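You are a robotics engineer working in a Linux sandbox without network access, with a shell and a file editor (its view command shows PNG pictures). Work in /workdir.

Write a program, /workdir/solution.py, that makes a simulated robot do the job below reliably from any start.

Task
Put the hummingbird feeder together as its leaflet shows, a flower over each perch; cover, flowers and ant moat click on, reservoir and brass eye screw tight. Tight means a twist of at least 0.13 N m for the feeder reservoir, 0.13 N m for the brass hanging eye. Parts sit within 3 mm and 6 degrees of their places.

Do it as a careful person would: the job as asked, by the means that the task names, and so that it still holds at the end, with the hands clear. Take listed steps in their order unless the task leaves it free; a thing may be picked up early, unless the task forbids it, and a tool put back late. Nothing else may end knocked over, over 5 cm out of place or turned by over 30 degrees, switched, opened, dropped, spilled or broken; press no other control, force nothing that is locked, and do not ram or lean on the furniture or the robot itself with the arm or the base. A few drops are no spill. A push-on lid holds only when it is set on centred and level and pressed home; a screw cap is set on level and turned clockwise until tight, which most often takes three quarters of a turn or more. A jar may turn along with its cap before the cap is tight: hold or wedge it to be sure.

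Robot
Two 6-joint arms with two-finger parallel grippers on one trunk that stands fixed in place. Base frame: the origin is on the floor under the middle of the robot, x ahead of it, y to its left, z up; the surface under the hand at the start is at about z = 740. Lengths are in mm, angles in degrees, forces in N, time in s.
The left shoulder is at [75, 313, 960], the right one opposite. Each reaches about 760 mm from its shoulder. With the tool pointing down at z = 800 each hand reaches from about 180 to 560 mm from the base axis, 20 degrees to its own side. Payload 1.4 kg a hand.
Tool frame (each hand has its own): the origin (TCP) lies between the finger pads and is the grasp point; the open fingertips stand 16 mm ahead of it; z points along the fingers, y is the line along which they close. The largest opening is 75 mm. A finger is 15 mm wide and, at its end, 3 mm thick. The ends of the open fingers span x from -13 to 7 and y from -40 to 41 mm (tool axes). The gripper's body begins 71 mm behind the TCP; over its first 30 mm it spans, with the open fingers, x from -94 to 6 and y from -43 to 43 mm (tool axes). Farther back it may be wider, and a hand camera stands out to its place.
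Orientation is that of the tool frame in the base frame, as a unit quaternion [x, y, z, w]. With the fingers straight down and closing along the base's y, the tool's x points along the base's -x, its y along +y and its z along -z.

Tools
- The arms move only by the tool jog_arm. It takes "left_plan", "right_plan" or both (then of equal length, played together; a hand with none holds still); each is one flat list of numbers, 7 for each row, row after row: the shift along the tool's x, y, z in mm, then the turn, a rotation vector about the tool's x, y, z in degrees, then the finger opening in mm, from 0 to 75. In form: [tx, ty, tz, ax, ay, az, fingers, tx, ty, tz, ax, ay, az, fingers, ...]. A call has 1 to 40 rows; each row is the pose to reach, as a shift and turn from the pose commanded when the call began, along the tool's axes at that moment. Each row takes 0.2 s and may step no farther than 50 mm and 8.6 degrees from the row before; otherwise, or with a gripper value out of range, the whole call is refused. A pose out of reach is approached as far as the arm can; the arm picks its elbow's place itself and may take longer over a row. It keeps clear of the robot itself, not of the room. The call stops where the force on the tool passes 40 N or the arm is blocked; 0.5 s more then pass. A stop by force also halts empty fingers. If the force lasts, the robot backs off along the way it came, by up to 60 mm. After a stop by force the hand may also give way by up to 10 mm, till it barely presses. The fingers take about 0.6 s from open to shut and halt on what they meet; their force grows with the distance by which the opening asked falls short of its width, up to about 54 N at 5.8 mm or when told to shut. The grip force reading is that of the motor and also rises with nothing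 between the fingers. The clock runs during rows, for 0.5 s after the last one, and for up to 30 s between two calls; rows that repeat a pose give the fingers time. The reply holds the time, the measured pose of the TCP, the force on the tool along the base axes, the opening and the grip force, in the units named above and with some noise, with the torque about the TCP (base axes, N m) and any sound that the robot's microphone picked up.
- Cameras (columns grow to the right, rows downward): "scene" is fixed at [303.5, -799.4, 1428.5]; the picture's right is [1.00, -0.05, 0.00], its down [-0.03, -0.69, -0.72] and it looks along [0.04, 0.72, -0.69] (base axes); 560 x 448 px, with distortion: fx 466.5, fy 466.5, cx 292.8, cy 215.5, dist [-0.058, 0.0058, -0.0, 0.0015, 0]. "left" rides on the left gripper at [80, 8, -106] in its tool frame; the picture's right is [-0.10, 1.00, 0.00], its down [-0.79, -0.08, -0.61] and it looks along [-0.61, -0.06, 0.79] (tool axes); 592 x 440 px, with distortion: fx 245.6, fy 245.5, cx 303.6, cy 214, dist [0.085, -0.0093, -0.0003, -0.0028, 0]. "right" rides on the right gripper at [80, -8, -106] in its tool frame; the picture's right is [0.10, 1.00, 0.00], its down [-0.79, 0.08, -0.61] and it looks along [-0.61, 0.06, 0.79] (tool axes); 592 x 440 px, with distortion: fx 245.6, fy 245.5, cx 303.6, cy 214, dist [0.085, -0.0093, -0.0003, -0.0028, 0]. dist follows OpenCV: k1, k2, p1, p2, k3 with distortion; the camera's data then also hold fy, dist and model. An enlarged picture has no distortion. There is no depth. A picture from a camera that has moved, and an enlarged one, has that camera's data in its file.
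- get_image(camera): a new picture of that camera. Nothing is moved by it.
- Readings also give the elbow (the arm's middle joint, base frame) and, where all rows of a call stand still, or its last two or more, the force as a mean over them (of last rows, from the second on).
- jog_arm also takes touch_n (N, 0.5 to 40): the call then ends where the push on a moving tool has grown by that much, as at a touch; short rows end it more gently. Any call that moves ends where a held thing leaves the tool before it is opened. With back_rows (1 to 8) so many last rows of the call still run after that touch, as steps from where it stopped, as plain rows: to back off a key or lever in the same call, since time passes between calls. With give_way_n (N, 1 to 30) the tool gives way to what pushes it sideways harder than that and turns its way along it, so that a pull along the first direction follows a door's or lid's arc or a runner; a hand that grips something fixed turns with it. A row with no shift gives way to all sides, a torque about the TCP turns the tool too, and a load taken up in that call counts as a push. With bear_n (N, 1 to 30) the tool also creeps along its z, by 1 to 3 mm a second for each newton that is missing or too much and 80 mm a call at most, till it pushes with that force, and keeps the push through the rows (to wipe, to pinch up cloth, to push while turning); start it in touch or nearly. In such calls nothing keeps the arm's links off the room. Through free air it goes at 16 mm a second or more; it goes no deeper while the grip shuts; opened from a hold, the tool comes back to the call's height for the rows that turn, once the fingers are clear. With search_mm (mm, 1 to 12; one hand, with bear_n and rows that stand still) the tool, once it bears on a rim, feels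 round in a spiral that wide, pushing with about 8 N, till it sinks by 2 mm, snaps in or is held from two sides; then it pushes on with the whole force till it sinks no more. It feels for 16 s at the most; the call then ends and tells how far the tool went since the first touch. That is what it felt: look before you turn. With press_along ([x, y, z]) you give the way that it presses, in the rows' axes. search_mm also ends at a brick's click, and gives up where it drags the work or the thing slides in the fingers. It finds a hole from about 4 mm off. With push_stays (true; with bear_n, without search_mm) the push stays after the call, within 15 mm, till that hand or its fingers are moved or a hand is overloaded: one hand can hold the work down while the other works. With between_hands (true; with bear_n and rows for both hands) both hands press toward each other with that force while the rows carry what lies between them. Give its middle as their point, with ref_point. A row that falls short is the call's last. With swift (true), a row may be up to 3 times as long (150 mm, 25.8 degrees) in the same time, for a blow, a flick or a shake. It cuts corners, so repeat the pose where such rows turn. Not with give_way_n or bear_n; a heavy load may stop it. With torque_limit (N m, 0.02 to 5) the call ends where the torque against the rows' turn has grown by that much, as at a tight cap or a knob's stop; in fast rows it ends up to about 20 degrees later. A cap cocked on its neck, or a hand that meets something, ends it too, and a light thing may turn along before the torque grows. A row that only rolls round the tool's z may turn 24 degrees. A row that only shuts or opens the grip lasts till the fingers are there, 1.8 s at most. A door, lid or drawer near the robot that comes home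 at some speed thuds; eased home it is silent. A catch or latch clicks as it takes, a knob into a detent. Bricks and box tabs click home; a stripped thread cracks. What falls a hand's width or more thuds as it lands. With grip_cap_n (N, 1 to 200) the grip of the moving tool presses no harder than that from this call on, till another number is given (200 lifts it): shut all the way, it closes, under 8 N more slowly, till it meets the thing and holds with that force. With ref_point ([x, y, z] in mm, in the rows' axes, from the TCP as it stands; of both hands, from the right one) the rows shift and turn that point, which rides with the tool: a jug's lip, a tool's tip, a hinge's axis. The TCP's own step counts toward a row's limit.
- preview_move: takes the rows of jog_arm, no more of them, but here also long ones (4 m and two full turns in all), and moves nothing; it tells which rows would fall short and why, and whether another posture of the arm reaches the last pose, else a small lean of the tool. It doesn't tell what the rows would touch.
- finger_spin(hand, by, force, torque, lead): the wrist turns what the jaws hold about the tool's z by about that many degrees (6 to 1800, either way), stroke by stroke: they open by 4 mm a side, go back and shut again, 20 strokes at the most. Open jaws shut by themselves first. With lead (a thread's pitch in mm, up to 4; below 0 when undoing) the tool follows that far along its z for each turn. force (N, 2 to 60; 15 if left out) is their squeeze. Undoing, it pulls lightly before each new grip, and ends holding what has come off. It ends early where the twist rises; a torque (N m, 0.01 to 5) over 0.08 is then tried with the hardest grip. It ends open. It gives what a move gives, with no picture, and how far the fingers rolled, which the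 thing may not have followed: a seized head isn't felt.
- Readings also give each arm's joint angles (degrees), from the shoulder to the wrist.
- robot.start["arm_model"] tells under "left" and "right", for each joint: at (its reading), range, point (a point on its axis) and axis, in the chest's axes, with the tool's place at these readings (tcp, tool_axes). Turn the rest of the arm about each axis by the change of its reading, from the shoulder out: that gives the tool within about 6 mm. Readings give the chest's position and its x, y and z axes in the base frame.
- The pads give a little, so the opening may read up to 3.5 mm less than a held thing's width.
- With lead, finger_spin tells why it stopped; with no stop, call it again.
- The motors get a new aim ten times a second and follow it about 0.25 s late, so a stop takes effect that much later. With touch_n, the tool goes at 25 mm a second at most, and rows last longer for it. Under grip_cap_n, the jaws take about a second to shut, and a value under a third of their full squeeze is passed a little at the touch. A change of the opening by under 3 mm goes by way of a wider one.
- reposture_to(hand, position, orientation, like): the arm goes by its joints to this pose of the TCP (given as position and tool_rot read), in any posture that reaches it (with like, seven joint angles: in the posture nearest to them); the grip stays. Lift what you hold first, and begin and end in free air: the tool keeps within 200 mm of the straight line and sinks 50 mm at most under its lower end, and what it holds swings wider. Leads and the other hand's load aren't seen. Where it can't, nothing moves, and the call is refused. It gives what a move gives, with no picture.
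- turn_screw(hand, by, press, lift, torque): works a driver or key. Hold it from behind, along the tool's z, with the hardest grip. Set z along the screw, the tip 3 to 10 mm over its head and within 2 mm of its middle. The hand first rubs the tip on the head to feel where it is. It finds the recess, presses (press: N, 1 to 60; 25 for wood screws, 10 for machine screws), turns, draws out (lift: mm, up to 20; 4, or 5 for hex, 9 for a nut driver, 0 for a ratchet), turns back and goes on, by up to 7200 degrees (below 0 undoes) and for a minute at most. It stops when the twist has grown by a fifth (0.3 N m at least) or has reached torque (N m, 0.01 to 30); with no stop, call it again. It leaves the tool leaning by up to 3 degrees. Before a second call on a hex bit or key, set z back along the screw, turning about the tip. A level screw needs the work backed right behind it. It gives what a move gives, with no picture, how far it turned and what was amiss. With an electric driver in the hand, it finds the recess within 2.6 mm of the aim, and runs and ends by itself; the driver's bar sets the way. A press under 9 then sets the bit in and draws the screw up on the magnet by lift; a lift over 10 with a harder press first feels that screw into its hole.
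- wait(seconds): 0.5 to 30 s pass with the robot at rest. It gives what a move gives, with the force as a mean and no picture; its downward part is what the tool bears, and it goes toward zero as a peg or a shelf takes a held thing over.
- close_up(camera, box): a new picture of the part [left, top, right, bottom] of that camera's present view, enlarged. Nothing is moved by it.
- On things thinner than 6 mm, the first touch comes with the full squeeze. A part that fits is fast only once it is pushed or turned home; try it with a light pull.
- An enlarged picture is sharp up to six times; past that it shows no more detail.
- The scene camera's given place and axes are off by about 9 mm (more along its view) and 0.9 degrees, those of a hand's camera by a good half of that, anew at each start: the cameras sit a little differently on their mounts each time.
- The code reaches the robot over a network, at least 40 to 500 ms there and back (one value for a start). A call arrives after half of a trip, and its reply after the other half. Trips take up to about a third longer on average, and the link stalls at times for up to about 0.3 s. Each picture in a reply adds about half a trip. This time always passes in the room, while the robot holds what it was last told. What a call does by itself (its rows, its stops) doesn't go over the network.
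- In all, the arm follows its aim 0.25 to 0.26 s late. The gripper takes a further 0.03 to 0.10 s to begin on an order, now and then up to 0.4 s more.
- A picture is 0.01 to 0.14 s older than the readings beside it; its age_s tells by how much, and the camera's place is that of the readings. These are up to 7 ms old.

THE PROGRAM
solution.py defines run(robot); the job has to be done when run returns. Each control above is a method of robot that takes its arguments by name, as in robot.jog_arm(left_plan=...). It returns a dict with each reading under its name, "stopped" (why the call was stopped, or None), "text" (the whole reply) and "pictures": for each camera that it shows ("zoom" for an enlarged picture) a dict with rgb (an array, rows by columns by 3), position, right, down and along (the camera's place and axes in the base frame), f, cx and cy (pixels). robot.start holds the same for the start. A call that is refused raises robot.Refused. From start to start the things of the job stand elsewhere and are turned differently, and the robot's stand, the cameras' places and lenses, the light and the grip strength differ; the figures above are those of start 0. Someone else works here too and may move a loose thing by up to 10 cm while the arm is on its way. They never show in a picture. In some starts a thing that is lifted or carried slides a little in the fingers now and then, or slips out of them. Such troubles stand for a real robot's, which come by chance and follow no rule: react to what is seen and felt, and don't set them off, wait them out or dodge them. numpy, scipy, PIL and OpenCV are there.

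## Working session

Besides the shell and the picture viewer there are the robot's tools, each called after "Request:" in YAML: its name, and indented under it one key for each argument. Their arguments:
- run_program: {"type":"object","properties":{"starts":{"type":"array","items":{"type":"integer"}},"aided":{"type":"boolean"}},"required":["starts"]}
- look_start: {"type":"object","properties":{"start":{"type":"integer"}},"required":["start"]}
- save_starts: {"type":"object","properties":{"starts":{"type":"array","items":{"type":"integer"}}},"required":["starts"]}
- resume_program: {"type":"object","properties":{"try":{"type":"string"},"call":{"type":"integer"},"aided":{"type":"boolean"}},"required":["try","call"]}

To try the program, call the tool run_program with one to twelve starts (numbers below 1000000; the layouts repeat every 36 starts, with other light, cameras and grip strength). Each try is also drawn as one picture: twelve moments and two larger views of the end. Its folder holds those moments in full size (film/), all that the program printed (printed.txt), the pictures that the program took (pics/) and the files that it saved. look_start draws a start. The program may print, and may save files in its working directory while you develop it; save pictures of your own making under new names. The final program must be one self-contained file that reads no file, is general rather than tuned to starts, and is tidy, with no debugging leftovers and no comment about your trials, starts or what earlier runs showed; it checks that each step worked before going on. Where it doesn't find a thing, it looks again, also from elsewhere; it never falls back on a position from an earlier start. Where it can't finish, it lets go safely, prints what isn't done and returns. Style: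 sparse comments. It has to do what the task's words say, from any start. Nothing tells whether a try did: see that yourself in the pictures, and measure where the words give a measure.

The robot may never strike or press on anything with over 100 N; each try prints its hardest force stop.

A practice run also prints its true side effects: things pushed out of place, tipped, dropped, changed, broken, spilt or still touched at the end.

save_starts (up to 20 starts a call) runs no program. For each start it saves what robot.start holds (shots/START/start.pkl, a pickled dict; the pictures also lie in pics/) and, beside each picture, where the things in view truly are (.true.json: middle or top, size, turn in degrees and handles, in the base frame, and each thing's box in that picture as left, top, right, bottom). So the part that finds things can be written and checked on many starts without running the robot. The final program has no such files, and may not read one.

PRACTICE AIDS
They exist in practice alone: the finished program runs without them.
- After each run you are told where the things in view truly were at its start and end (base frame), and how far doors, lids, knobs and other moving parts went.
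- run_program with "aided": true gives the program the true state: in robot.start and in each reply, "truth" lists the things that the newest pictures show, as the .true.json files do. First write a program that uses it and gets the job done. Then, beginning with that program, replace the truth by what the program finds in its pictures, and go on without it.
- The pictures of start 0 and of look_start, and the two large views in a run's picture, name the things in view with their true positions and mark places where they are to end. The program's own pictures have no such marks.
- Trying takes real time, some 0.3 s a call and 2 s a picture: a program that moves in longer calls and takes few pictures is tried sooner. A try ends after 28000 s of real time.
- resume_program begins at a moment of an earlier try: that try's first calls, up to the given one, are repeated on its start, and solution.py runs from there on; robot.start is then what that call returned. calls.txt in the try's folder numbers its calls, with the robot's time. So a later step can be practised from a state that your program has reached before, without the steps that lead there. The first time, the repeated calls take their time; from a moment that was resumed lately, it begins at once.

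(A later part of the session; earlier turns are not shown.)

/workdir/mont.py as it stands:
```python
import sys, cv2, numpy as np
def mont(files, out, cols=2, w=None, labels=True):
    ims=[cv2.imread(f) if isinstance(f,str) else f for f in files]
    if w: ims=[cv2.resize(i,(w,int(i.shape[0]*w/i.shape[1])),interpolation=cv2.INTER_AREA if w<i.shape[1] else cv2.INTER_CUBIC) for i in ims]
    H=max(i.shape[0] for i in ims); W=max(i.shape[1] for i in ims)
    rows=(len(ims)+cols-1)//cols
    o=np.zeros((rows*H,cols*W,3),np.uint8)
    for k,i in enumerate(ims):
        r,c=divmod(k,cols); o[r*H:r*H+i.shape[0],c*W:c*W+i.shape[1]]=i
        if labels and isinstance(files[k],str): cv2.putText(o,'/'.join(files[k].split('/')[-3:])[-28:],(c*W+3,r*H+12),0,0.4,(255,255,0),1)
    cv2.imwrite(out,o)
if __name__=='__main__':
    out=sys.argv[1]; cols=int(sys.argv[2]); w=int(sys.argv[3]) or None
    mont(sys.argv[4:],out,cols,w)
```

Request:
run_program:
  starts: [2,10,16,18]
  aided: true

```text
start 2: the program ran to its end; ended at 265 s after 170 calls; force stops 0; side effects: none; picture: runs/007_start2/film.png
truly, at the start (base frame, mm): feeder base middle [399.0, -27.0, 754.0], turned 66.0 degrees; perch middle [565.0, -408.0, 747.0], turned -91.0 degrees; perch middle [552.0, -41.0, 747.0], turned 116.0 degrees; perch middle [542.0, -276.0, 747.0], turned 133.0 degrees; perch middle [579.0, -129.0, 747.0], turned -7.0 degrees; rubber gasket middle [309.0, 425.0, 743.0], turned 139.0 degrees; feeder cover middle [317.0, 239.0, 756.0], turned 83.0 degrees; feeder flower middle [557.0, -173.0, 750.0], turned -1.0 degrees; feeder flower middle [242.0, -329.0, 750.0], turned -103.0 degrees; feeder flower middle [255.0, -271.0, 750.0], turned -109.0 degrees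; feeder flower middle [283.0, -448.0, 750.0], turned 124.0 degrees; feeder reservoir middle [477.0, 274.0, 802.0], turned 94.0 degrees; ant moat middle [554.0, 328.0, 761.0], turned 96.0 degrees; brass hanging eye middle [260.0, 338.0, 761.0], turned -144.0 degrees; bottle stand middle [485.0, 200.0, 748.0], turned -90.0 degrees; drying board middle [395.0, -285.0, 749.0], turned -90.0 degrees
truly, at the end (base frame, mm): feeder base middle [399.0, -27.0, 754.0], turned 66.0 degrees; perch middle [565.0, -408.0, 747.0], turned -91.0 degrees; perch middle [552.0, -41.0, 747.0], turned 116.0 degrees; perch middle [542.0, -276.0, 747.0], turned 133.0 degrees; perch middle [579.0, -129.0, 747.0], turned -7.0 degrees; rubber gasket middle [309.0, 425.0, 743.0], turned 139.0 degrees; feeder cover middle [317.0, 239.0, 756.0], turned 83.0 degrees; feeder flower middle [557.0, -173.0, 750.0], turned -1.0 degrees; feeder flower middle [242.0, -329.0, 750.0], turned -103.0 degrees; feeder flower middle [255.0, -271.0, 750.0], turned -109.0 degrees; feeder flower middle [283.0, -448.0, 750.0], turned 124.0 degrees; feeder reservoir middle [477.0, 274.0, 802.0], turned 94.0 degrees; ant moat middle [554.0, 328.0, 761.0], turned 96.0 degrees; brass hanging eye middle [260.0, 338.0, 761.0], turned -144.0 degrees; drying board middle [395.0, -285.0, 749.0], turned -90.0 degrees; bottle stand middle [485.0, 200.0, 748.0], turned -90.0 degrees

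start 10: the program ran to its end; ended at 253 s after 170 calls; force stops 0; side effects: none; picture: runs/007_start10/film.png
truly, at the start (base frame, mm): feeder base middle [357.0, -62.0, 754.0], turned 29.0 degrees; perch middle [341.0, -381.0, 747.0], turned 104.0 degrees; perch middle [311.0, -289.0, 747.0], turned -128.0 degrees; perch middle [492.0, -519.0, 751.0], turned 169.0 degrees; perch middle [244.0, -348.0, 747.0], turned -174.0 degrees; rubber gasket middle [479.0, 332.0, 743.0], turned -58.0 degrees; feeder cover middle [328.0, 152.0, 756.0], turned -76.0 degrees; feeder flower middle [523.0, 5.0, 750.0], turned -129.0 degrees; feeder flower middle [247.0, -286.0, 750.0], turned -167.0 degrees; feeder flower middle [536.0, -71.0, 750.0], turned -159.0 degrees; feeder flower middle [428.0, -451.0, 757.0], turned -100.0 degrees; feeder reservoir middle [308.0, 302.0, 802.0], turned 42.0 degrees; ant moat middle [600.0, 249.0, 761.0], turned -33.0 degrees; brass hanging eye middle [508.0, 68.0, 761.0], turned -33.0 degrees; drying board middle [488.0, -367.0, 749.0], turned -100.0 degrees; bottle stand middle [485.0, 150.0, 748.0], turned -90.0 degrees
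truly, at the end (base frame, mm): feeder base middle [357.0, -62.0, 754.0], turned 29.0 degrees; perch middle [341.0, -381.0, 747.0], turned 104.0 degrees; perch middle [311.0, -289.0, 747.0], turned -128.0 degrees; perch middle [492.0, -519.0, 751.0], turned 169.0 degrees; perch middle [244.0, -348.0, 747.0], turned -174.0 degrees; feeder cover middle [328.0, 152.0, 756.0], turned -76.0 degrees; feeder flower middle [523.0, 5.0, 750.0], turned -129.0 degrees; feeder flower middle [247.0, -286.0, 750.0], turned -167.0 degrees; feeder flower middle [536.0, -71.0, 750.0], turned -159.0 degrees; feeder flower middle [428.0, -451.0, 757.0], turned -100.0 degrees; feeder reservoir middle [308.0, 302.0, 802.0], turned 42.0 degrees; ant moat middle [600.0, 249.0, 761.0], turned -33.0 degrees; brass hanging eye middle [508.0, 68.0, 761.0], turned -33.0 degrees; bottle stand middle [485.0, 150.0, 748.0], turned -90.0 degrees; drying board middle [488.0, -367.0, 749.0], turned -100.0 degrees; feeder leaflet middle [743.0, -31.0, 873.0], turned -88.0 degrees

start 16: the program ran to its end; ended at 263 s after 170 calls; force stops 0; side effects: none; picture: runs/007_start16/film.png
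truly, at the start (base frame, mm): feeder base middle [362.0, 79.0, 754.0], turned 97.0 degrees; perch middle [529.0, 115.0, 747.0], turned 142.0 degrees; perch middle [247.0, -322.0, 747.0], turned -159.0 degrees; perch middle [560.0, -436.0, 747.0], turned -37.0 degrees; perch middle [344.0, -81.0, 747.0], turned -113.0 degrees; rubber gasket middle [273.0, 432.0, 743.0], turned 176.0 degrees; feeder cover middle [323.0, 260.0, 756.0], turned 79.0 degrees; feeder flower middle [556.0, -189.0, 750.0], turned -103.0 degrees; feeder flower middle [293.0, -41.0, 750.0], turned -83.0 degrees; feeder flower middle [275.0, -141.0, 750.0], turned -54.0 degrees; feeder flower middle [310.0, -425.0, 750.0], turned -51.0 degrees; feeder reservoir middle [488.0, 355.0, 802.0], turned -74.0 degrees; ant moat middle [439.0, 434.0, 761.0], turned 172.0 degrees; brass hanging eye middle [219.0, 141.0, 761.0], turned 171.0 degrees; drying board middle [395.0, -235.0, 749.0], turned -90.0 degrees; bottle stand middle [485.0, 250.0, 748.0], turned -90.0 degrees
truly, at the end (base frame, mm): feeder base middle [362.0, 79.0, 754.0], turned 97.0 degrees; perch middle [529.0, 115.0, 747.0], turned 142.0 degrees; perch middle [247.0, -322.0, 747.0], turned -159.0 degrees; perch middle [560.0, -436.0, 747.0], turned -37.0 degrees; perch middle [344.0, -81.0, 747.0], turned -113.0 degrees; rubber gasket middle [273.0, 432.0, 743.0], turned 176.0 degrees; feeder cover middle [323.0, 260.0, 756.0], turned 79.0 degrees; feeder flower middle [556.0, -189.0, 750.0], turned -103.0 degrees; feeder flower middle [293.0, -41.0, 750.0], turned -83.0 degrees; feeder flower middle [275.0, -141.0, 750.0], turned -54.0 degrees; feeder reservoir middle [488.0, 355.0, 802.0], turned -74.0 degrees; ant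 moat middle [439.0, 434.0, 761.0], turned 172.0 degrees; brass hanging eye middle [219.0, 141.0, 761.0], turned 171.0 degrees; drying board middle [395.0, -235.0, 749.0], turned -90.0 degrees; bottle stand middle [485.0, 250.0, 748.0], turned -90.0 degrees; feeder leaflet middle [728.0, 59.0, 873.0], turned -100.0 degrees

start 18: the program ran to its end; ended at 318 s after 170 calls; force stops 0; side effects: none; picture: runs/007_start18/film.png
truly, at the start (base frame, mm): feeder base middle [392.0, 95.0, 754.0], turned -87.0 degrees; perch middle [510.0, -114.0, 747.0], turned 163.0 degrees; perch middle [232.0, -163.0, 747.0], turned 57.0 degrees; perch middle [268.0, 7.0, 747.0], turned 55.0 degrees; perch middle [450.0, -394.0, 747.0], turned -159.0 degrees; rubber gasket middle [198.0, 101.0, 743.0], turned -37.0 degrees; feeder cover middle [248.0, 348.0, 756.0], turned -144.0 degrees; feeder flower middle [555.0, 36.0, 750.0], turned 62.0 degrees; feeder flower middle [528.0, -354.0, 750.0], turned -103.0 degrees; feeder flower middle [525.0, -50.0, 750.0], turned -69.0 degrees; feeder flower middle [189.0, -256.0, 750.0], turned -8.0 degrees; feeder reservoir middle [420.0, 397.0, 802.0], turned 148.0 degrees; ant moat middle [337.0, 544.0, 761.0], turned -102.0 degrees; brass hanging eye middle [508.0, 419.0, 761.0], turned 109.0 degrees; drying board middle [345.0, -185.0, 749.0], turned -90.0 degrees; bottle stand middle [435.0, 300.0, 748.0], turned -90.0 degrees
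truly, at the end (base frame, mm): feeder base middle [392.0, 95.0, 754.0], turned -87.0 degrees; perch middle [510.0, -114.0, 747.0], turned 163.0 degrees; perch middle [232.0, -163.0, 747.0], turned 57.0 degrees; perch middle [268.0, 7.0, 747.0], turned 55.0 degrees; perch middle [450.0, -394.0, 747.0], turned -159.0 degrees; rubber gasket middle [198.0, 101.0, 743.0], turned -37.0 degrees; feeder cover middle [248.0, 348.0, 756.0], turned -144.0 degrees; feeder flower middle [555.0, 36.0, 750.0], turned 62.0 degrees; feeder flower middle [528.0, -354.0, 750.0], turned -103.0 degrees; feeder flower middle [525.0, -50.0, 750.0], turned -69.0 degrees; feeder flower middle [189.0, -256.0, 750.0], turned -8.0 degrees; feeder reservoir middle [420.0, 397.0, 802.0], turned 148.0 degrees; ant moat middle [337.0, 544.0, 761.0], turned -102.0 degrees; brass hanging eye middle [508.0, 419.0, 761.0], turned 109.0 degrees; drying board middle [345.0, -185.0, 749.0], turned -90.0 degrees; bottle stand middle [435.0, 300.0, 748.0], turned -90.0 degrees
```

```bash
cd /workdir; ls; ls exp src runs tmp | head -120; cat solution.py; wc -l src/* exp/*.py
```

```text
exp
mont.py
pics
runs
shots
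solution.py
src
start0
tmp
exp:
__pycache__
an1.py
an2.py
an3.py
an4.py
fingerfit.py
lib0.py
models.py
plot.py
shapefit.py
vz.py

runs:
002_start0
003_start0
004_start10
004_start2
004_start3
004_start7
005_start0
005_start13
005_start16
005_start2
005_start3
005_start4
005_start7
005_start9
006_start0
007_start10
007_start16
007_start18
007_start2

src:
a_geom.py
b_mesh.py
d_vision.py

tmp:
a.png
b.png
c.png
fits.pkl
m10.png
m2.png
m7.png
obs_base.pkl
obs_cover.pkl
obs_eye.pkl
obs_flower.pkl
obs_gasket.pkl
obs_moat.pkl
obs_perch.pkl
obs_reservoir.pkl
params_base.json
params_cover.json
params_eye.json
params_fingers.json
params_flower.json
params_gasket.json
params_moat.json
params_perch.json
params_reservoir.json
q.pkl
show_base.png
show_cover.png
show_eye.png
show_flower.png
show_gasket.png
show_moat.png
show_perch.png
show_reservoir.png
import sys; sys.path.insert(0,'/workdir/exp')
from lib0 import *
def run(robot):
    s=Rec(robot); rng=np.random.default_rng(int(robot.start['left_position'][0]))
    K={h:Kin(robot.start,h) for h in('left','right')}
    home={'left':[300,420,980],'right':[300,-420,980]}
    for h in home:
        s.call('reposture_to',hand=h,position=home[h],orientation=[0,1,0,0]); s.cmd[h]=pose(DOWN,home[h])
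    for h in home:
        for w in (40,0,75):
            s.go(h,s.cmd[h],w=w,hold=4); r=s.call('close_up',camera=h,box=[150,130,450,355]); r['name']='fingers'; r['hand']=h
    for h in home:
        b=np.array([t for t in robot.start['truth'] if t['name']=='feeder base'][0]['centre'])
        s.go(h,pose(DOWN,[b[0],b[1],960])); n=0
        while n<30:
            b=np.array(([t for t in s.log[-1][2].get('truth',[]) if t['name']=='feeder base']+[{'centre':b}])[0]['centre'])
            p=np.r_[b[:2]+rng.uniform(-110,110,2),rng.uniform(815,930)]
            d=p[:2]-[60,300 if h=='left' else -300]; az=np.degrees(np.arctan2(d[1],d[0]))
            R=rv([0,0,az])@rv([rng.uniform(-20,20),-rng.uniform(-22,28),0])@rv([0,0,rng.uniform(-100,100)])@DOWN
            cam=p+R@[80,0,-106]; v=R.T@(b-cam); v/=np.linalg.norm(v)
            if not(-.55<v[0]<.0 and abs(v[1])<.4) or cam[2]<890 or p[0]<240: continue
            q=K[h].ik(pose(R,p),np.array(s.last[h+'_joint angles'])[J])
            if np.linalg.norm(K[h].fk(q)[:3,3]-p)>1 or q[2]<25 or np.any(q<K[h].rng[:,0]+4) or np.any(q>K[h].rng[:,1]-4): continue
            q0=np.array(s.last[h+'_joint angles'])[J]
            if np.abs(q-q0).max()>75: continue
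            r=s.go(h,pose(R,p),hold=6); r['qc']=q; r=s.call('get_image',camera=h); r['name']='cal'; r['hand']=h; n+=1
        s.go(h,pose(s.cmd[h][:3,:3],[*s.cmd[h][:2,3],950])); s.go(h,pose(DOWN,[b[0],b[1],950]))
        if h=='left': s.go(h,pose(DOWN,home[h]))
    T=pose(rv([0,0,35])@DOWN,[b[0],b[1],850]); s.go(h,T,hold=5); q0=K[h].ik(T,np.array(s.last[h+'_joint angles'])[J])
    dead=np.array([.45,1.3,1.1,1.2,.7,.8])
    for sg in (1,-1):
        for a in (1,1.15,1.3,1.3,1.45,1.6,1.75,1.75,2.2,2.2,2.2):
            q=q0+sg*a*dead*[1,1,-1,1,1,1]; r=s.go(h,K[h].fk(q)); r['qc']=q; r['name']='step'
    for k in range(6):
        q=q0+rng.uniform(-1.5,1.5,6); rows=[]; C=np.linalg.inv(s.cmd[h]); n=(8,16)[k%2]
        for i in range(n+1):
            D=C@K[h].fk(q+dead*(-1)**i*(2.6-2.2*i/n)*(i<n)*[1,1,-1,1,1,1]); rows+=[*D[:3,3],*tov(D[:3,:3]),75]
        try: r=s.call('jog_arm',right_plan=[float(x) for x in rows],swift=True)
        except robot.Refused as e: print(e); continue
        s.cmd[h]=K[h].fk(q); r['qc']=q; r['name']='dither'
    s.save()
   99 src/a_geom.py
  115 src/b_mesh.py
  189 src/d_vision.py
   18 exp/an1.py
   44 exp/an2.py
   11 exp/an3.py
   16 exp/an4.py
   37 exp/fingerfit.py
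   58 exp/lib0.py
   29 exp/models.py
   18 exp/plot.py
   76 exp/shapefit.py
   20 exp/vz.py
  730 total
```

```bash
cd /workdir; cat src/a_geom.py src/b_mesh.py; cat exp/lib0.py
```

```text
"""Assembles the hummingbird feeder in the order of its leaflet.

Lengths are in mm and angles in degrees. A pose is a 4 x 4 matrix in the base frame.
"""
import itertools

import cv2
import numpy as np
from scipy.spatial import ConvexHull
from scipy.spatial.transform import Rotation

TABLE = 740.0
UP = np.array([0.0, 0.0, 1.0])
DOWN = np.diag([-1.0, 1.0, -1.0])
HANDS = ("left", "right")
norm = np.linalg.norm


# ---------------------------------------------------------------- poses

def rot(vector):
    return cv2.Rodrigues(np.radians(np.asarray(vector, float)))[0]


def rot_x(angle):
    return rot([angle, 0, 0])


def rot_y(angle):
    return rot([0, angle, 0])


def rot_z(angle):
    return rot([0, 0, angle])


def rotvec(R):
    return Rotation.from_matrix(R).as_rotvec(degrees=True)


def pose(R=None, p=(0, 0, 0)):
    T = np.eye(4)
    if R is not None:
        T[:3, :3] = R
    T[:3, 3] = p
    return T


def inv(T):
    return pose(T[:3, :3].T, -T[:3, :3].T @ T[:3, 3])


def apply(T, points):
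    return np.asarray(points, float) @ T[:3, :3].T + T[:3, 3]


def shifted(T, by):
    return pose(T[:3, :3], T[:3, 3] + by)


def raised(T, by):
    return shifted(T, UP * by)


def nudged(T, d):
    """T shifted by d[:3] and turned about its own origin by d[3:]."""
    return pose(rot(d[3:]) @ T[:3, :3], T[:3, 3] + d[:3])


def gap(A, B):
    """The nudge that takes A to B."""
    return np.r_[B[:3, 3] - A[:3, 3], rotvec(B[:3, :3] @ A[:3, :3].T)]


def unit(v):
    return v / (norm(v, axis=-1, keepdims=True) + 1e-12)


def wrap(angle, period=360.0):
    return (angle + period / 2) % period - period / 2


def heading(v):
    return np.degrees(np.arctan2(v[1], v[0]))


def angle_between(a, b):
    return np.degrees(np.arccos(np.clip(unit(a) @ unit(b), -1, 1)))


def swing(a, b):
    """The shortest rotation that takes direction a to direction b."""
    return rot(unit(np.cross(a, b)) * angle_between(a, b))


def levelled(T):
    return pose(swing(T[:3, 2], UP) @ T[:3, :3], T[:3, 3])


# ---------------------------------------------------------------- shapes

def lathe(profile, n=48, lobes=0):
    """A solid of revolution from (radius, height[, lobe depth]) points, listed outside upward."""
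    a = np.arange(n) * 2 * np.pi / n
    V, F = [], []
    for point in profile:
        r = max(point[0], 0.01) + (point[2] * np.cos(lobes * a) if len(point) > 2 else 0)
        V.append(np.c_[r * np.cos(a), r * np.sin(a), np.full(n, point[1])])
    i, j = np.arange(n), (np.arange(n) + 1) % n
    for k in range(0, n * (len(profile) - 1), n):
        F += [np.c_[k + i, k + j, k + n + j], np.c_[k + i, k + n + j, k + n + i]]
    return np.vstack(V), np.vstack(F)


def hull(points):
    V = np.asarray(points, float)
    shell = ConvexHull(V)
    F = shell.simplices.copy()
    flip = np.sum(np.cross(V[F[:, 1]] - V[F[:, 0]], V[F[:, 2]] - V[F[:, 0]]) * shell.equations[:, :3], 1) < 0
    F[flip] = F[flip, ::-1]
    return V, F


def box(xs, ys, zs, r=0.0):
    """A box whose edges are rounded with radius r."""
    signs = np.array(list(itertools.product((-1, 1), repeat=3)), float)
    span = np.array([xs, ys, zs], float)
    core = span.mean(1) + signs * ((span[:, 1] - span[:, 0]) / 2 - r)
    if r == 0:
        return core, hull(signs)[1]
    octant = unit(np.array([d for d in itertools.product((0, 1, 2), repeat=3) if max(d) == 2], float) + 0.02)
    bulge = signs[:, None] * octant
    return (core[:, None] + r * bulge).reshape(-1, 3), hull((signs[:, None] + 0.3 * bulge).reshape(-1, 3))[1]


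def arc(r, z, radius, start, end, n=4):
    return [(r + radius * np.cos(a), z + radius * np.sin(a)) for a in np.radians(np.linspace(start, end, n))]


def circle(r, z, x=0.0, n=32):
    a = np.arange(n) * 2 * np.pi / n
    return np.c_[x + r * np.cos(a), r * np.sin(a), np.full(n, z)]


def placed(piece, T):
    return apply(T, piece[0]), piece[1]


class Shape:
    """Triangles with their edges, and closed lines that are drawn on them."""

    def __init__(self, colour, pieces, lines=(), creases=True):
        self.colour = colour
        starts = np.cumsum([0] + [len(v) for v, _ in pieces])
        V = np.vstack([v for v, _ in pieces])
        self.F = F = np.vstack([f + s for (_, f), s in zip(pieces, starts)])
        self.N = unit(np.cross(V[F[:, 1]] - V[F[:, 0]], V[F[:, 2]] - V[F[:, 0]]))
        halves = np.sort(np.vstack([F[:, [0, 1]], F[:, [1, 2]], F[:, [2, 0]]]), 1)
        order = np.lexsort(halves.T)
        halves, face = halves[order], order % len(F)
        twin = np.flatnonzero((halves[1:] == halves[:-1]).all(1))
        self.E, self.sides = halves[twin], np.c_[face[twin], face[twin + 1]]
        self.sharp = np.sum(self.N[self.sides[:, 0]] * self.N[self.sides[:, 1]], 1) < 0.75
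        self.creases = creases
        self.L = np.zeros((0, 2), int)
        for line in lines:
            i = len(V) + np.arange(len(line))
            V, self.L = np.vstack([V, line]), np.vstack([self.L, np.c_[i, np.roll(i, -1)]])
        self.V = V
        self.shell = V[ConvexHull(V).vertices]
        self.middle = (V.min(0) + V.max(0)) / 2
        self.radius = norm(V - self.middle, axis=1).max()

    def screen(self, T):
        """Per facing triangle, the map from a point in the camera's frame to its three weights."""
        A, B, C = apply(T, self.V)[self.F].transpose(1, 0, 2)
        M = np.stack([np.cross(B, C), np.cross(C, A), np.cross(A, B)])
        det = np.sum(A * M[0], 1)
        facing = det < -1e-6
        return (M[:, facing] / det[facing, None]).astype(np.float32)

    def edges(self, T, spacing):
        """Points on the edges that may show from a camera at the origin, with their directions."""
        V, N = apply(T, self.V), self.N @ T[:3, :3].T
        facing = -np.sum(N * unit(V[self.F[:, 0]]), 1)[self.sides]
        front = facing > 0
        rim = front[:, 0] != front[:, 1]
        pick = np.flatnonzero(rim | (self.sharp & front[:, 0] & self.creases))
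        E = np.vstack([self.E[pick], self.L])
        a, b = V[E[:, 0]], V[E[:, 1]]
        across = unit(np.cross(a, b))
        outward = N[self.sides[pick, np.argmin(facing[pick], 1)]] + 0.1 * N[self.sides[pick]].sum(1)
        smooth = np.flatnonzero(~self.sharp[pick])
        across[:len(pick)] *= np.sign(np.sum(across[:len(pick)] * outward, 1))[:, None]
        across[smooth] = unit(N[self.sides[pick[smooth]]].sum(1))
        length = np.r_[0, np.cumsum(norm(unit(b) - unit(a), axis=1))]
        at = np.arange(spacing / 2, length[-1], spacing)
        k = np.searchsorted(length, at) - 1
        t = ((at - length[k]) / (length[k + 1] - length[k]))[:, None]
        grazing = self.sharp & (front & (facing < 0.3)).any(1)
        kinds = np.vstack([np.c_[rim, grazing, rim & False][pick], np.tile([False, False, True], (len(self.L), 1))])
        return a[k] * (1 - t) + b[k] * t, across[k], kinds[k].T, (E[k], t)


def covered(screen, points, margin=None):
    """Which points lie behind a screen's triangles; with no margin, anywhere on a ray through them."""
    p = points.astype(np.float32)
    a, b, c = (p @ m.T for m in screen)
    hit = (a >= 0) & (b >= 0) & (c >= 0)
    if margin is not None:
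        hit &= a + b + c > (1 + margin / norm(p, axis=1))[:, None]
    return hit.any(1)


import numpy as np, pickle, time
from scipy.spatial.transform import Rotation as Rot
np.set_printoptions(precision=2, suppress=True, linewidth=160)
DOWN=np.diag([-1.,1,-1])
def rv(v): return Rot.from_rotvec(np.asarray(v,float),degrees=True).as_matrix()
def tov(R): return Rot.from_matrix(R).as_rotvec(degrees=True)
def pose(R,p):
    T=np.eye(4); T[:3,:3]=R; T[:3,3]=p; return T
def meas(r,h): return pose(Rot.from_quat(r[h+'_tool_rot']).as_matrix(), r[h+'_position'])
class Rec:
    def __init__(s,robot):
        s.robot=robot; s.log=[('start',{},robot.start)]; s.last=robot.start
        s.cmd={h:meas(robot.start,h) for h in('left','right')}; s.w={'left':75,'right':75}
    def call(s,name,**k):
        t=time.time(); r=getattr(s.robot,name)(**k); r['_real']=time.time()-t
        s.log.append((name,k,r))
        if 'left_position' in r: s.last=r
        return r
    def save(s,n='log.pkl'): pickle.dump(s.log,open(n,'wb'))
    def go(s,h,T,w=None,step=40,hold=0,**k):
        C=s.cmd[h]; D=np.linalg.inv(C)@T; v=tov(D[:3,:3]); w=s.w[h] if w is None else w
        n=int(max(1,np.ceil(np.linalg.norm(D[:3,3])/step),np.ceil(np.linalg.norm(v)/8)))
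        rows=[]
        for i in list(range(1,n+1))+[n]*hold: rows+=[*(D[:3,3]*i/n),*(v*i/n),w]
        r=s.call('jog_arm',**{h+'_plan':[float(x) for x in rows]},**k); s.cmd[h]=T.copy(); s.w[h]=w
        return r
    def err(s,h,T=None):
        T=s.cmd[h] if T is None else T; M=meas(s.last,h)
        return M[:3,3]-T[:3,3], tov(M[:3,:3]@T[:3,:3].T)
    def show(s,h,tag=''):
        e=s.err(h); r=s.last
        print(tag,'t',r['time'],'err',e[0],e[1],'F',r[h+'_wrist_force'],'q',r[h+'_joint angles'],r['stopped'] or '')
J=[0,1,3,4,5,6]
def skew(a): return np.array([[0,-a[2],a[1]],[a[2],0,-a[0]],[-a[1],a[0],0]])
class Kin:
    def __init__(s,start,h):
        m=start['arm_model'][h]
        s.at=np.array(m['at'])[J]; s.rng=np.array(m['range'])[J]
        s.pt=np.array(m['point'])[J]+[0,0,960]; ax=np.array(m['axis'])[J]; s.ax=ax/np.linalg.norm(ax,axis=1)[:,None]
        s.T0=pose(Rot.from_matrix(np.array(m['tool_axes']).T).as_matrix(),np.array(m['tcp'])+[0,0,960])
        s.K=[skew(a) for a in s.ax]; s.K2=[k@k for k in s.K]
    def fk(s,q,jac=False):
        R=np.eye(3); p=np.zeros(3); A=[];P=[]
        for i in range(6):
            A.append(R@s.ax[i]); P.append(R@s.pt[i]+p)
            a=np.radians(q[i]-s.at[i]); Ri=np.eye(3)+np.sin(a)*s.K[i]+(1-np.cos(a))*s.K2[i]
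            p=p+R@(s.pt[i]-Ri@s.pt[i]); R=R@Ri
        T=pose(R,p)@s.T0
        if not jac: return T
        A=np.array(A);P=np.array(P)
        return T,np.vstack([np.radians(np.cross(A,T[:3,3]-P)).T,A.T])
    def ik(s,T,q):
        q=np.array(q,float)
        for i in range(50):
            M,Jm=s.fk(q,True); e=np.r_[T[:3,3]-M[:3,3],tov(T[:3,:3]@M[:3,:3].T)]
            if np.abs(e).max()<1e-3: break
            d=np.linalg.solve(Jm.T@Jm+1e-4*np.eye(6),Jm.T@e); q+=d*min(1,15/np.abs(d).max())
        return q
```

```bash
cd /workdir; cat src/d_vision.py exp/vz.py exp/models.py
```

```text
# ---------------------------------------------------------------- pictures

TABLE_COLOUR = np.array([1.14, 1.0, 0.74])
# For each colour: a mix of red, green and blue that the table lacks, and its least share of the brightness.
KEYS = {
    "red": ((1.0, -1.55, 0.55), 0.22),
    "green": ((-1.0, 1.55, -0.55), 0.22),
    "yellow": ((0.0, 0.62, -1.0), 0.2),
    "brass": ((0.0, 0.62, -1.0), 0.2),
    "clear": ((-0.65, 0.0, 1.0), 0.1),
    "black": ((-0.33, -0.34, -0.33), 0.0),
    "dark": ((-0.6, -0.4, 0.0), 0.0),
}


def soft(x):
    return np.clip(0.5 + 0.5 * x, 0, 1)


def likeness(rgb, colour):
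    """How much the pixels look like a colour, from 0 to 1."""
    mix, least = KEYS[colour]
    r, g, b = rgb[..., 0], rgb[..., 1], rgb[..., 2]
    bright = (r + g + b) / 3 + 4
    if colour == "black":
        return soft((0.42 - (r - b) / bright) / 0.12) * soft((85 - bright) / 15)
    if colour == "dark":
        return soft(np.log(85 / bright) / 0.7)
    p = soft(((mix[0] * r + mix[1] * g + mix[2] * b) / bright - least) / (0.14 if colour == "clear" else 0.09))
    if colour in ("yellow", "brass"):
        p = p * soft((2.3 - r / (g + 2)) / 0.2)
    return p


class View:
    """A picture and the pose T of the camera that took it."""

    def __init__(self, picture, balance=1.0):
        self.rgb = cv2.GaussianBlur(picture["rgb"].astype(np.float32), (0, 0), 0.7) * np.float32(balance)
        self.size = np.array(self.rgb.shape[1::-1])
        self.f = picture["f"]
        self.scale = np.array([self.f, picture.get("fy", self.f)])
        self.centre = np.array([picture["cx"], picture["cy"]]) + PIXEL_ORIGIN
        self.dist = np.array(picture.get("dist", np.zeros(5)), float)
        axes = np.array([picture["right"], picture["down"], picture["along"]], float).T
        self.T = self.given = pose(Rotation.from_matrix(axes).as_matrix(), picture["position"])
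        self.screens = []

    def pixels(self, points):
        """Pixels of points in the camera's frame."""
        x, y = (points[..., :2] / np.maximum(points[..., 2:], 1.0)).T
        k1, k2, p1, p2, _ = self.dist
        r2 = np.minimum(x * x + y * y, 4.0)
        radial = 1 + k1 * r2 + k2 * r2 * r2
        return np.array([x * radial + 2 * p1 * x * y + p2 * (r2 + 2 * x * x),
                         y * radial + 2 * p2 * x * y + p1 * (r2 + 2 * y * y)]).T * self.scale + self.centre

    def project(self, points):
        return self.pixels(apply(inv(self.T), points))

    def inside(self, pixels, border=0):
        return ((pixels >= border) & (pixels <= self.size - 1 - border)).all(-1)

    def rays(self, pixels):
        x = (np.asarray(pixels, float).reshape(-1, 1, 2) - self.centre) / self.scale
        x = cv2.undistortPoints(x, np.eye(3), self.dist)[:, 0]
        return unit(np.c_[x, np.ones(len(x))]) @ self.T[:3, :3].T

    def on_level(self, pixels, z):
        rays = self.rays(pixels)
        return self.T[:3, 3] + rays * (z - self.T[2, 3]) / np.minimum(rays[:, 2:], -1e-3)

    def sample(self, pixels):
        u = np.asarray(pixels, np.float32)
        return cv2.remap(self.rgb, u[..., 0], u[..., 1], cv2.INTER_LINEAR, borderMode=cv2.BORDER_REPLICATE)

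    def silhouette(self, shape, T, shrink=1):
        mask = np.zeros(self.size[::-1] // shrink, np.uint8)
        corners = np.round((self.project(apply(T, shape.V)) + 0.5) * 16 / shrink - 8).clip(-1e5, 1e5)
        facing = np.sum(shape.N * (shape.V[shape.F[:, 0]] - apply(inv(T), self.T[:3, 3])), 1) < 0
        for triangle in corners.astype(np.int32)[shape.F[facing]]:
            cv2.fillConvexPoly(mask, triangle, 1, shift=4)
        return mask


class Outline:
    """The edges of a shape that a view should show, sampled as points on the shape."""

    def __init__(self, view, shape, T, spacing=5.0):
        self.view, self.colour = view, shape.colour
        C = inv(view.T) @ T
        P, across, (rim, grazing, line), (edge, along) = shape.edges(C, spacing / view.f)
        normal = unit(view.pixels(P + 0.01 * across) - view.pixels(P))
        step = across * norm(P, axis=1)[:, None] / view.f
        screen = shape.screen(C)
        keep = np.flatnonzero(P[:, 2] > 10)
        keep = keep[~covered(screen, P[keep], 0.7)]
        self.whole = max(len(keep), 1)
        keep = keep[view.inside(view.pixels(P[keep]), 3)]
        for other, spare in view.screens:
            for side in (-1, 1):
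                clear = P[keep] + side * (spare * across[keep] + 2 * step[keep])
                keep = keep[~covered(other, clear, -6.0)]
        self.points, self.normal = apply(inv(C), P[keep]), normal[keep]
        self.edge, self.along = edge[keep], along[keep]
        outer = rim[keep] & ~covered(screen, P[keep] + 2.5 * step[keep])
        # A wall seen at a glancing angle mirrors the table, so the colour may end at either of its edges.
        self.outer = outer | (grazing[keep] & ~rim[keep])
        self.stripe = line[keep] & (shape.colour == "clear")
        self.worth = np.where(outer & ~grazing[keep] | self.stripe, 1.0, 0.35)

    def search(self, T, reach, inner):
        """Finds the picture's edge near each point; returns its pixel and how clear it is."""
        view = self.view
        at = view.project(apply(T, self.points))
        step = max(0.7, reach / 14)
        offsets = np.arange(-int(reach / step) - 4, int(reach / step) + 5) * step
        line = at[:, None] + offsets[:, None] * self.normal[:, None]
        tangent = self.normal[:, None, ::-1] * (1.3, -1.3)
        rgb = (view.sample(line) + view.sample(line + tangent) + view.sample(line - tangent)) / 3
        like, key, bright = likeness(rgb, self.colour), rgb @ np.float32(KEYS[self.colour][0]), rgb.mean(2) + 12
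        level = (bright[:, :-6] + bright[:, 6:]) / 2
        drop = (key[:, 2:-4] - key[:, 4:-2]) / level
        score = np.clip(drop, 0, None) * np.clip(like[:, :-6] - like[:, 6:], 0, 1) * self.outer[:, None] * 6
        if self.colour == "clear":
            red = (rgb[..., 0] - rgb[..., 1]) / bright
            ridge = red[:, 3:-3] - np.maximum(red[:, :-6], red[:, 6:])
            score = np.where(self.stripe[:, None], 5 * np.clip(ridge, 0, None), 2.5 * score)
        if inner:
            change = norm(rgb[:, 2:-4] - rgb[:, 4:-2], axis=2) / level
            plain = 2 * change * np.maximum(like[:, :-6], like[:, 6:] * ~self.outer[:, None])
            score = np.where((score.max(1) > 0.25)[:, None], score, np.minimum(plain, 0.25 + 0.1 * plain))
        offsets = offsets[3:-3]
        k = 1 + np.argmax((np.sqrt(score) * np.exp(-0.5 * (offsets / reach) ** 2))[:, 1:-1], 1)
        a, b, c = (score[np.arange(len(k)), k + d] for d in (-1, 0, 1))
        fine = np.clip(0.5 * (a - c) / np.minimum(a - 2 * b + c, -1e-6), -1, 1)
        out = offsets[k] + fine * step + EDGE_BIAS * self.outer
        return at + out[:, None] * self.normal, np.clip((b - 0.06) / 0.4, 0, 1)

    def misfit(self, T, found):
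        """Each point's distance from its edge in pixels, and its change with a nudge of T."""
        view, world = self.view, apply(T, self.points)
        P = apply(inv(view.T), world)
        at = view.pixels(P)
        slope = np.stack([np.sum((view.pixels(P + 0.01 * d) - at) * self.normal, 1) * 100
                          for d in view.T[:3, :3]], 1)
        return (np.sum((found - at) * self.normal, 1),
                np.c_[slope, np.radians(np.cross(world - T[:3, 3], slope))])


class Fit:
    """A shape's pose T, how well it is known (info), and the share of its edges that agree (score)."""

    def __init__(self, T, info=np.zeros((6, 6)), score=0.0, shown=0.0):
        self.T, self.info, self.score, self.shown = T, info, score, shown


def fit(views, shapes, T, reach=4.0, slack=(8, 8, 8, 10, 10, 10), rounds=7):
    """Moves a shape until its edges lie on those of the views; slack is how far off T may be."""
    prior, anchor = np.diag(1.0 / np.square(slack)), T
    info = np.zeros((6, 6))
    agree = seen = whole = 0
    for n in range(rounds):
        late = n >= rounds - 3
        matches = []
        for view, shape in zip(views, shapes if isinstance(shapes, list) else [shapes] * len(views)):
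            per_mm = view.f / norm(T[:3, 3] - view.T[:3, 3])
            pixels = max(2.5, reach * per_mm * 0.55 ** max(n - 1, 0))
            outline = Outline(view, shape, T, np.clip(shape.radius * per_mm / (40 if late else 16), 1.5, 12))
            if len(outline.points) > 5:
                matches.append((outline, max(0.7, pixels / 3)) + outline.search(T, pixels, late))
        if not matches:
            return Fit(T)
        for _ in range(3):
            info, pull = np.zeros((6, 6)), np.zeros(6)
            agree = seen = whole = 0
            for outline, spread, found, clear in matches:
                error, slope = outline.misfit(T, found)
                weight = np.sqrt(outline.worth) * clear / (1 + (error / spread) ** 2) ** 2 / spread ** 2 * min(1, 40 / len(error))
                info += slope.T @ (slope * weight[:, None])
                pull += slope.T @ (error * weight)
                worth = outline.worth
                agree += worth @ ((np.abs(error) < 1.6) & (clear > 0.25))
                seen += worth.sum()
                whole += worth.sum() * outline.whole / len(error)
            T = nudged(T, np.linalg.solve(info + prior, pull + prior @ gap(T, anchor)))
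    return Fit(T, info, agree / seen, seen / whole)


import sys,pickle,time; sys.path.insert(0,'/workdir/exp'); sys.path.insert(0,'/workdir')
for f in('src/a_geom.py','src/b_mesh.py','exp/models.py'): exec(compile(open('/workdir/'+f).read(),f,'exec'))
PIXEL_ORIGIN=-0.5; EDGE_BIAS=0.25
exec(compile(open('/workdir/src/d_vision.py').read(),'d_vision','exec'))
from mont import mont
np.set_printoptions(precision=2,suppress=True,linewidth=170)
def draw(view,shape,T,im=None,txt='',gain=1.3):
    if im is None: im=np.clip(view.rgb[:,:,::-1]*gain,0,255).astype(np.uint8).copy()
    o=Outline(view,shape,T,4)
    for u,ou in zip(view.project(apply(T,o.points)),o.outer): cv2.circle(im,(int(u[0]*8+.5),int(u[1]*8+.5)),8,(255,0,0) if ou else (255,255,0),-1,cv2.LINE_AA,3)
    if txt: cv2.putText(im,txt,(4,28),0,0.9,(255,255,255),2)
    return im
def crop(im,view,shape,T,size=300):
    u=view.project(apply(T,shape.shell)); c=(u.min(0)+u.max(0))/2; r=(u.max(0)-u.min(0)).max()*.58+4; k=size/2/r
    return cv2.warpAffine(im,np.array([[k,0,size/2-k*c[0]],[0,k,size/2-k*c[1]]]),(size,size),flags=cv2.INTER_AREA if k<1 else cv2.INTER_CUBIC)

def balance_of(p):
    v=View(p); g=np.array([(x,y,740) for x in range(330,620,10) for y in range(-450,450,10)],float)
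    u=v.project(g); u=u[v.inside(u)&(apply(inv(v.T),g)[:,2]>20)]; c=v.sample(u[None])[0]; c=c[c[:,1]>np.percentile(c[:,1],60)]
    m=np.median(c/c[:,1:2],0); return TABLE_COLOUR/m
def m_base(ro=59,ri=56,h=28,lo=79.6,lw=10.5,lh=16.5,hc=69.2,hw=4.5,bc=.3):
    turns=[pose(rot_z(a)) for a in (0,90,180,270)]
    lug=box((ro-1.5,lo),(-lw,lw),(0,lh))
    hole=[(hc-hw,-hw,lh),(hc+hw,-hw,lh),(hc+hw,hw,lh),(hc-hw,hw,lh)]
    return Shape('red',[lathe([(0,0),(ro,0),(ro,h),(ri,h)]+arc(ri-2,5,2,0,-90)+[(0,3)],96)]+[placed(lug,T) for T in turns],[apply(T,hole) for T in turns])
def m_cover(r=59.5,z0=7,z1=11,ch=1.8,cz=1.8,co=21,ci=15.5,h=33,hc=41,hr=5,sk=55,fl=15,cr=8):
    return Shape('red',[lathe([(cr,0),(sk,0),(sk,z0),(r,z0),(r,z1-cz),(r-ch,z1),(co,z1),(co,h),(ci,h),(ci,fl),(cr,fl),(cr,0)],96)],[apply(pose(rot_z(a)),circle(hr,z1,hc)) for a in (0,90,180,270)])
def m_perch(bw=6.5,bh=14,br=1,pw=4.2,ph=12,pr=.6,aw=2.5,ah=2.5,az=6.5,ar=1,cx=35.5,cr=3,cl=15,cz=6.5):
    bar=lathe(arc(0,-cl+cr,cr,-90,0,5)+arc(0,cl-cr,cr,0,90,5),16)
    return Shape('green',[box((-bw,bw),(-bw,bw),(0,bh),br),box((-pw,pw),(-pw,pw),(-ph,2),pr),box((0,cx),(-aw,aw),(az-ah,az+ah),ar),placed(bar,pose(rot_x(90),(cx,0,cz)))],creases=False)
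def m_flower(sr=4.2,sc=.6,sh=9,r0=8.5,r1=9.5,z1=13,l1=.5,r2=10.7,z2=17,l2=1,r3=11.8,z3=20.3,l3=1.3,h=21,r4=11.2,hr=1.8,hz=15,l0=0.):
    return Shape('yellow',[lathe([(0,0),(sr-sc,0),(sr,sc),(sr,sh),(r0,sh,l0),(r1,z1,l1),(r2,z2,l2),(r3,z3,l3),(r4,h,l3),(hr,hz-.3),(0,hz-.3)],60,6)],[circle(hr,hz,n=16)])
def m_gasket(ro=14.5,ri=8,h=6):
    return Shape('black',[lathe([(ri,0),(ro,0),(ro,h),(ri,h),(ri,0)])])
def m_moat(rf=19,hf=9,r0=24,r1=26.5,h=32,ri=23.5,ri0=20.6,fl=12,pr=7,ph=34,sr=3,sh=42,sc=.8):
    return Shape('red',[lathe([(0,0),(rf,0),(rf,hf),(r0,hf),(r1,h),(ri,h),(ri0,fl),(pr,fl),(pr,ph),(sr,ph),(sr,sh-sc),(sr-sc,sh),(0,sh)],64)])
def m_eye(r=9,h=10,R=12,t=2.35,z=26,r2=4,h2=13):
    ring=lathe(arc(R,0,t,-180,180,17),48)
    return Shape('brass',[lathe([(0,0),(r,0),(r,h),(r2,h2),(0,h2)]),placed(ring,pose(rot_x(90),(0,0,z)))])
def m_bottle(nr=14.5,nh=20,r=28,sh=40,th=115,cr=5,kr=8,h=124,z1=52,z2=72,z3=92,rr=28.3):
    return Shape('clear',[lathe([(0,0),(nr,0),(nr,nh),(r,sh)]+arc(r-cr,th-cr,cr,0,90,5)+[(kr,th),(kr,h),(0,h)],64)],[circle(rr,z,n=64) for z in (z1,z2,z3)])
def m_fingers(w=75,xf=6,zt=10,xb0=-7,xb1=-31,xb2=-60,z1=-17,z2=-48,t0=2,t1=6.5,t2=20,b0=2,b1=6.5,b2=18,i0=0.01,i1=0.2,i2=2.5,j0=0,j1=.2,j2=2.5,xf1=6,xf2=6,c=1):
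    rows=[(zt,xf-c,xb0+c,i0,j0,t0-.3,b0-.3),(zt-c,xf,xb0-.3,i0,j0,t0,b0),(z1,xf1,xb1,i1,j1,t1,b1),(z2,xf2,xb2,i2,j2,t2,b2)]
    V=np.array([p for z,f,b,i,j,t,u in rows for p in((f,w/2+i,z),(f,w/2+t,z),(b,w/2+u,z),(b,w/2+j,z))])
    F=[(0,1,2),(0,2,3)]
    for k in range(0,len(V)-4,4):
        for i in range(4): j=(i+1)%4; F+=[(k+i,k+4+j,k+j),(k+i,k+4+i,k+4+j)]
    F=np.array(F)
    return Shape('dark',[(V,F),(V*[1,-1,1],F[:,::-1])],creases=False)
```

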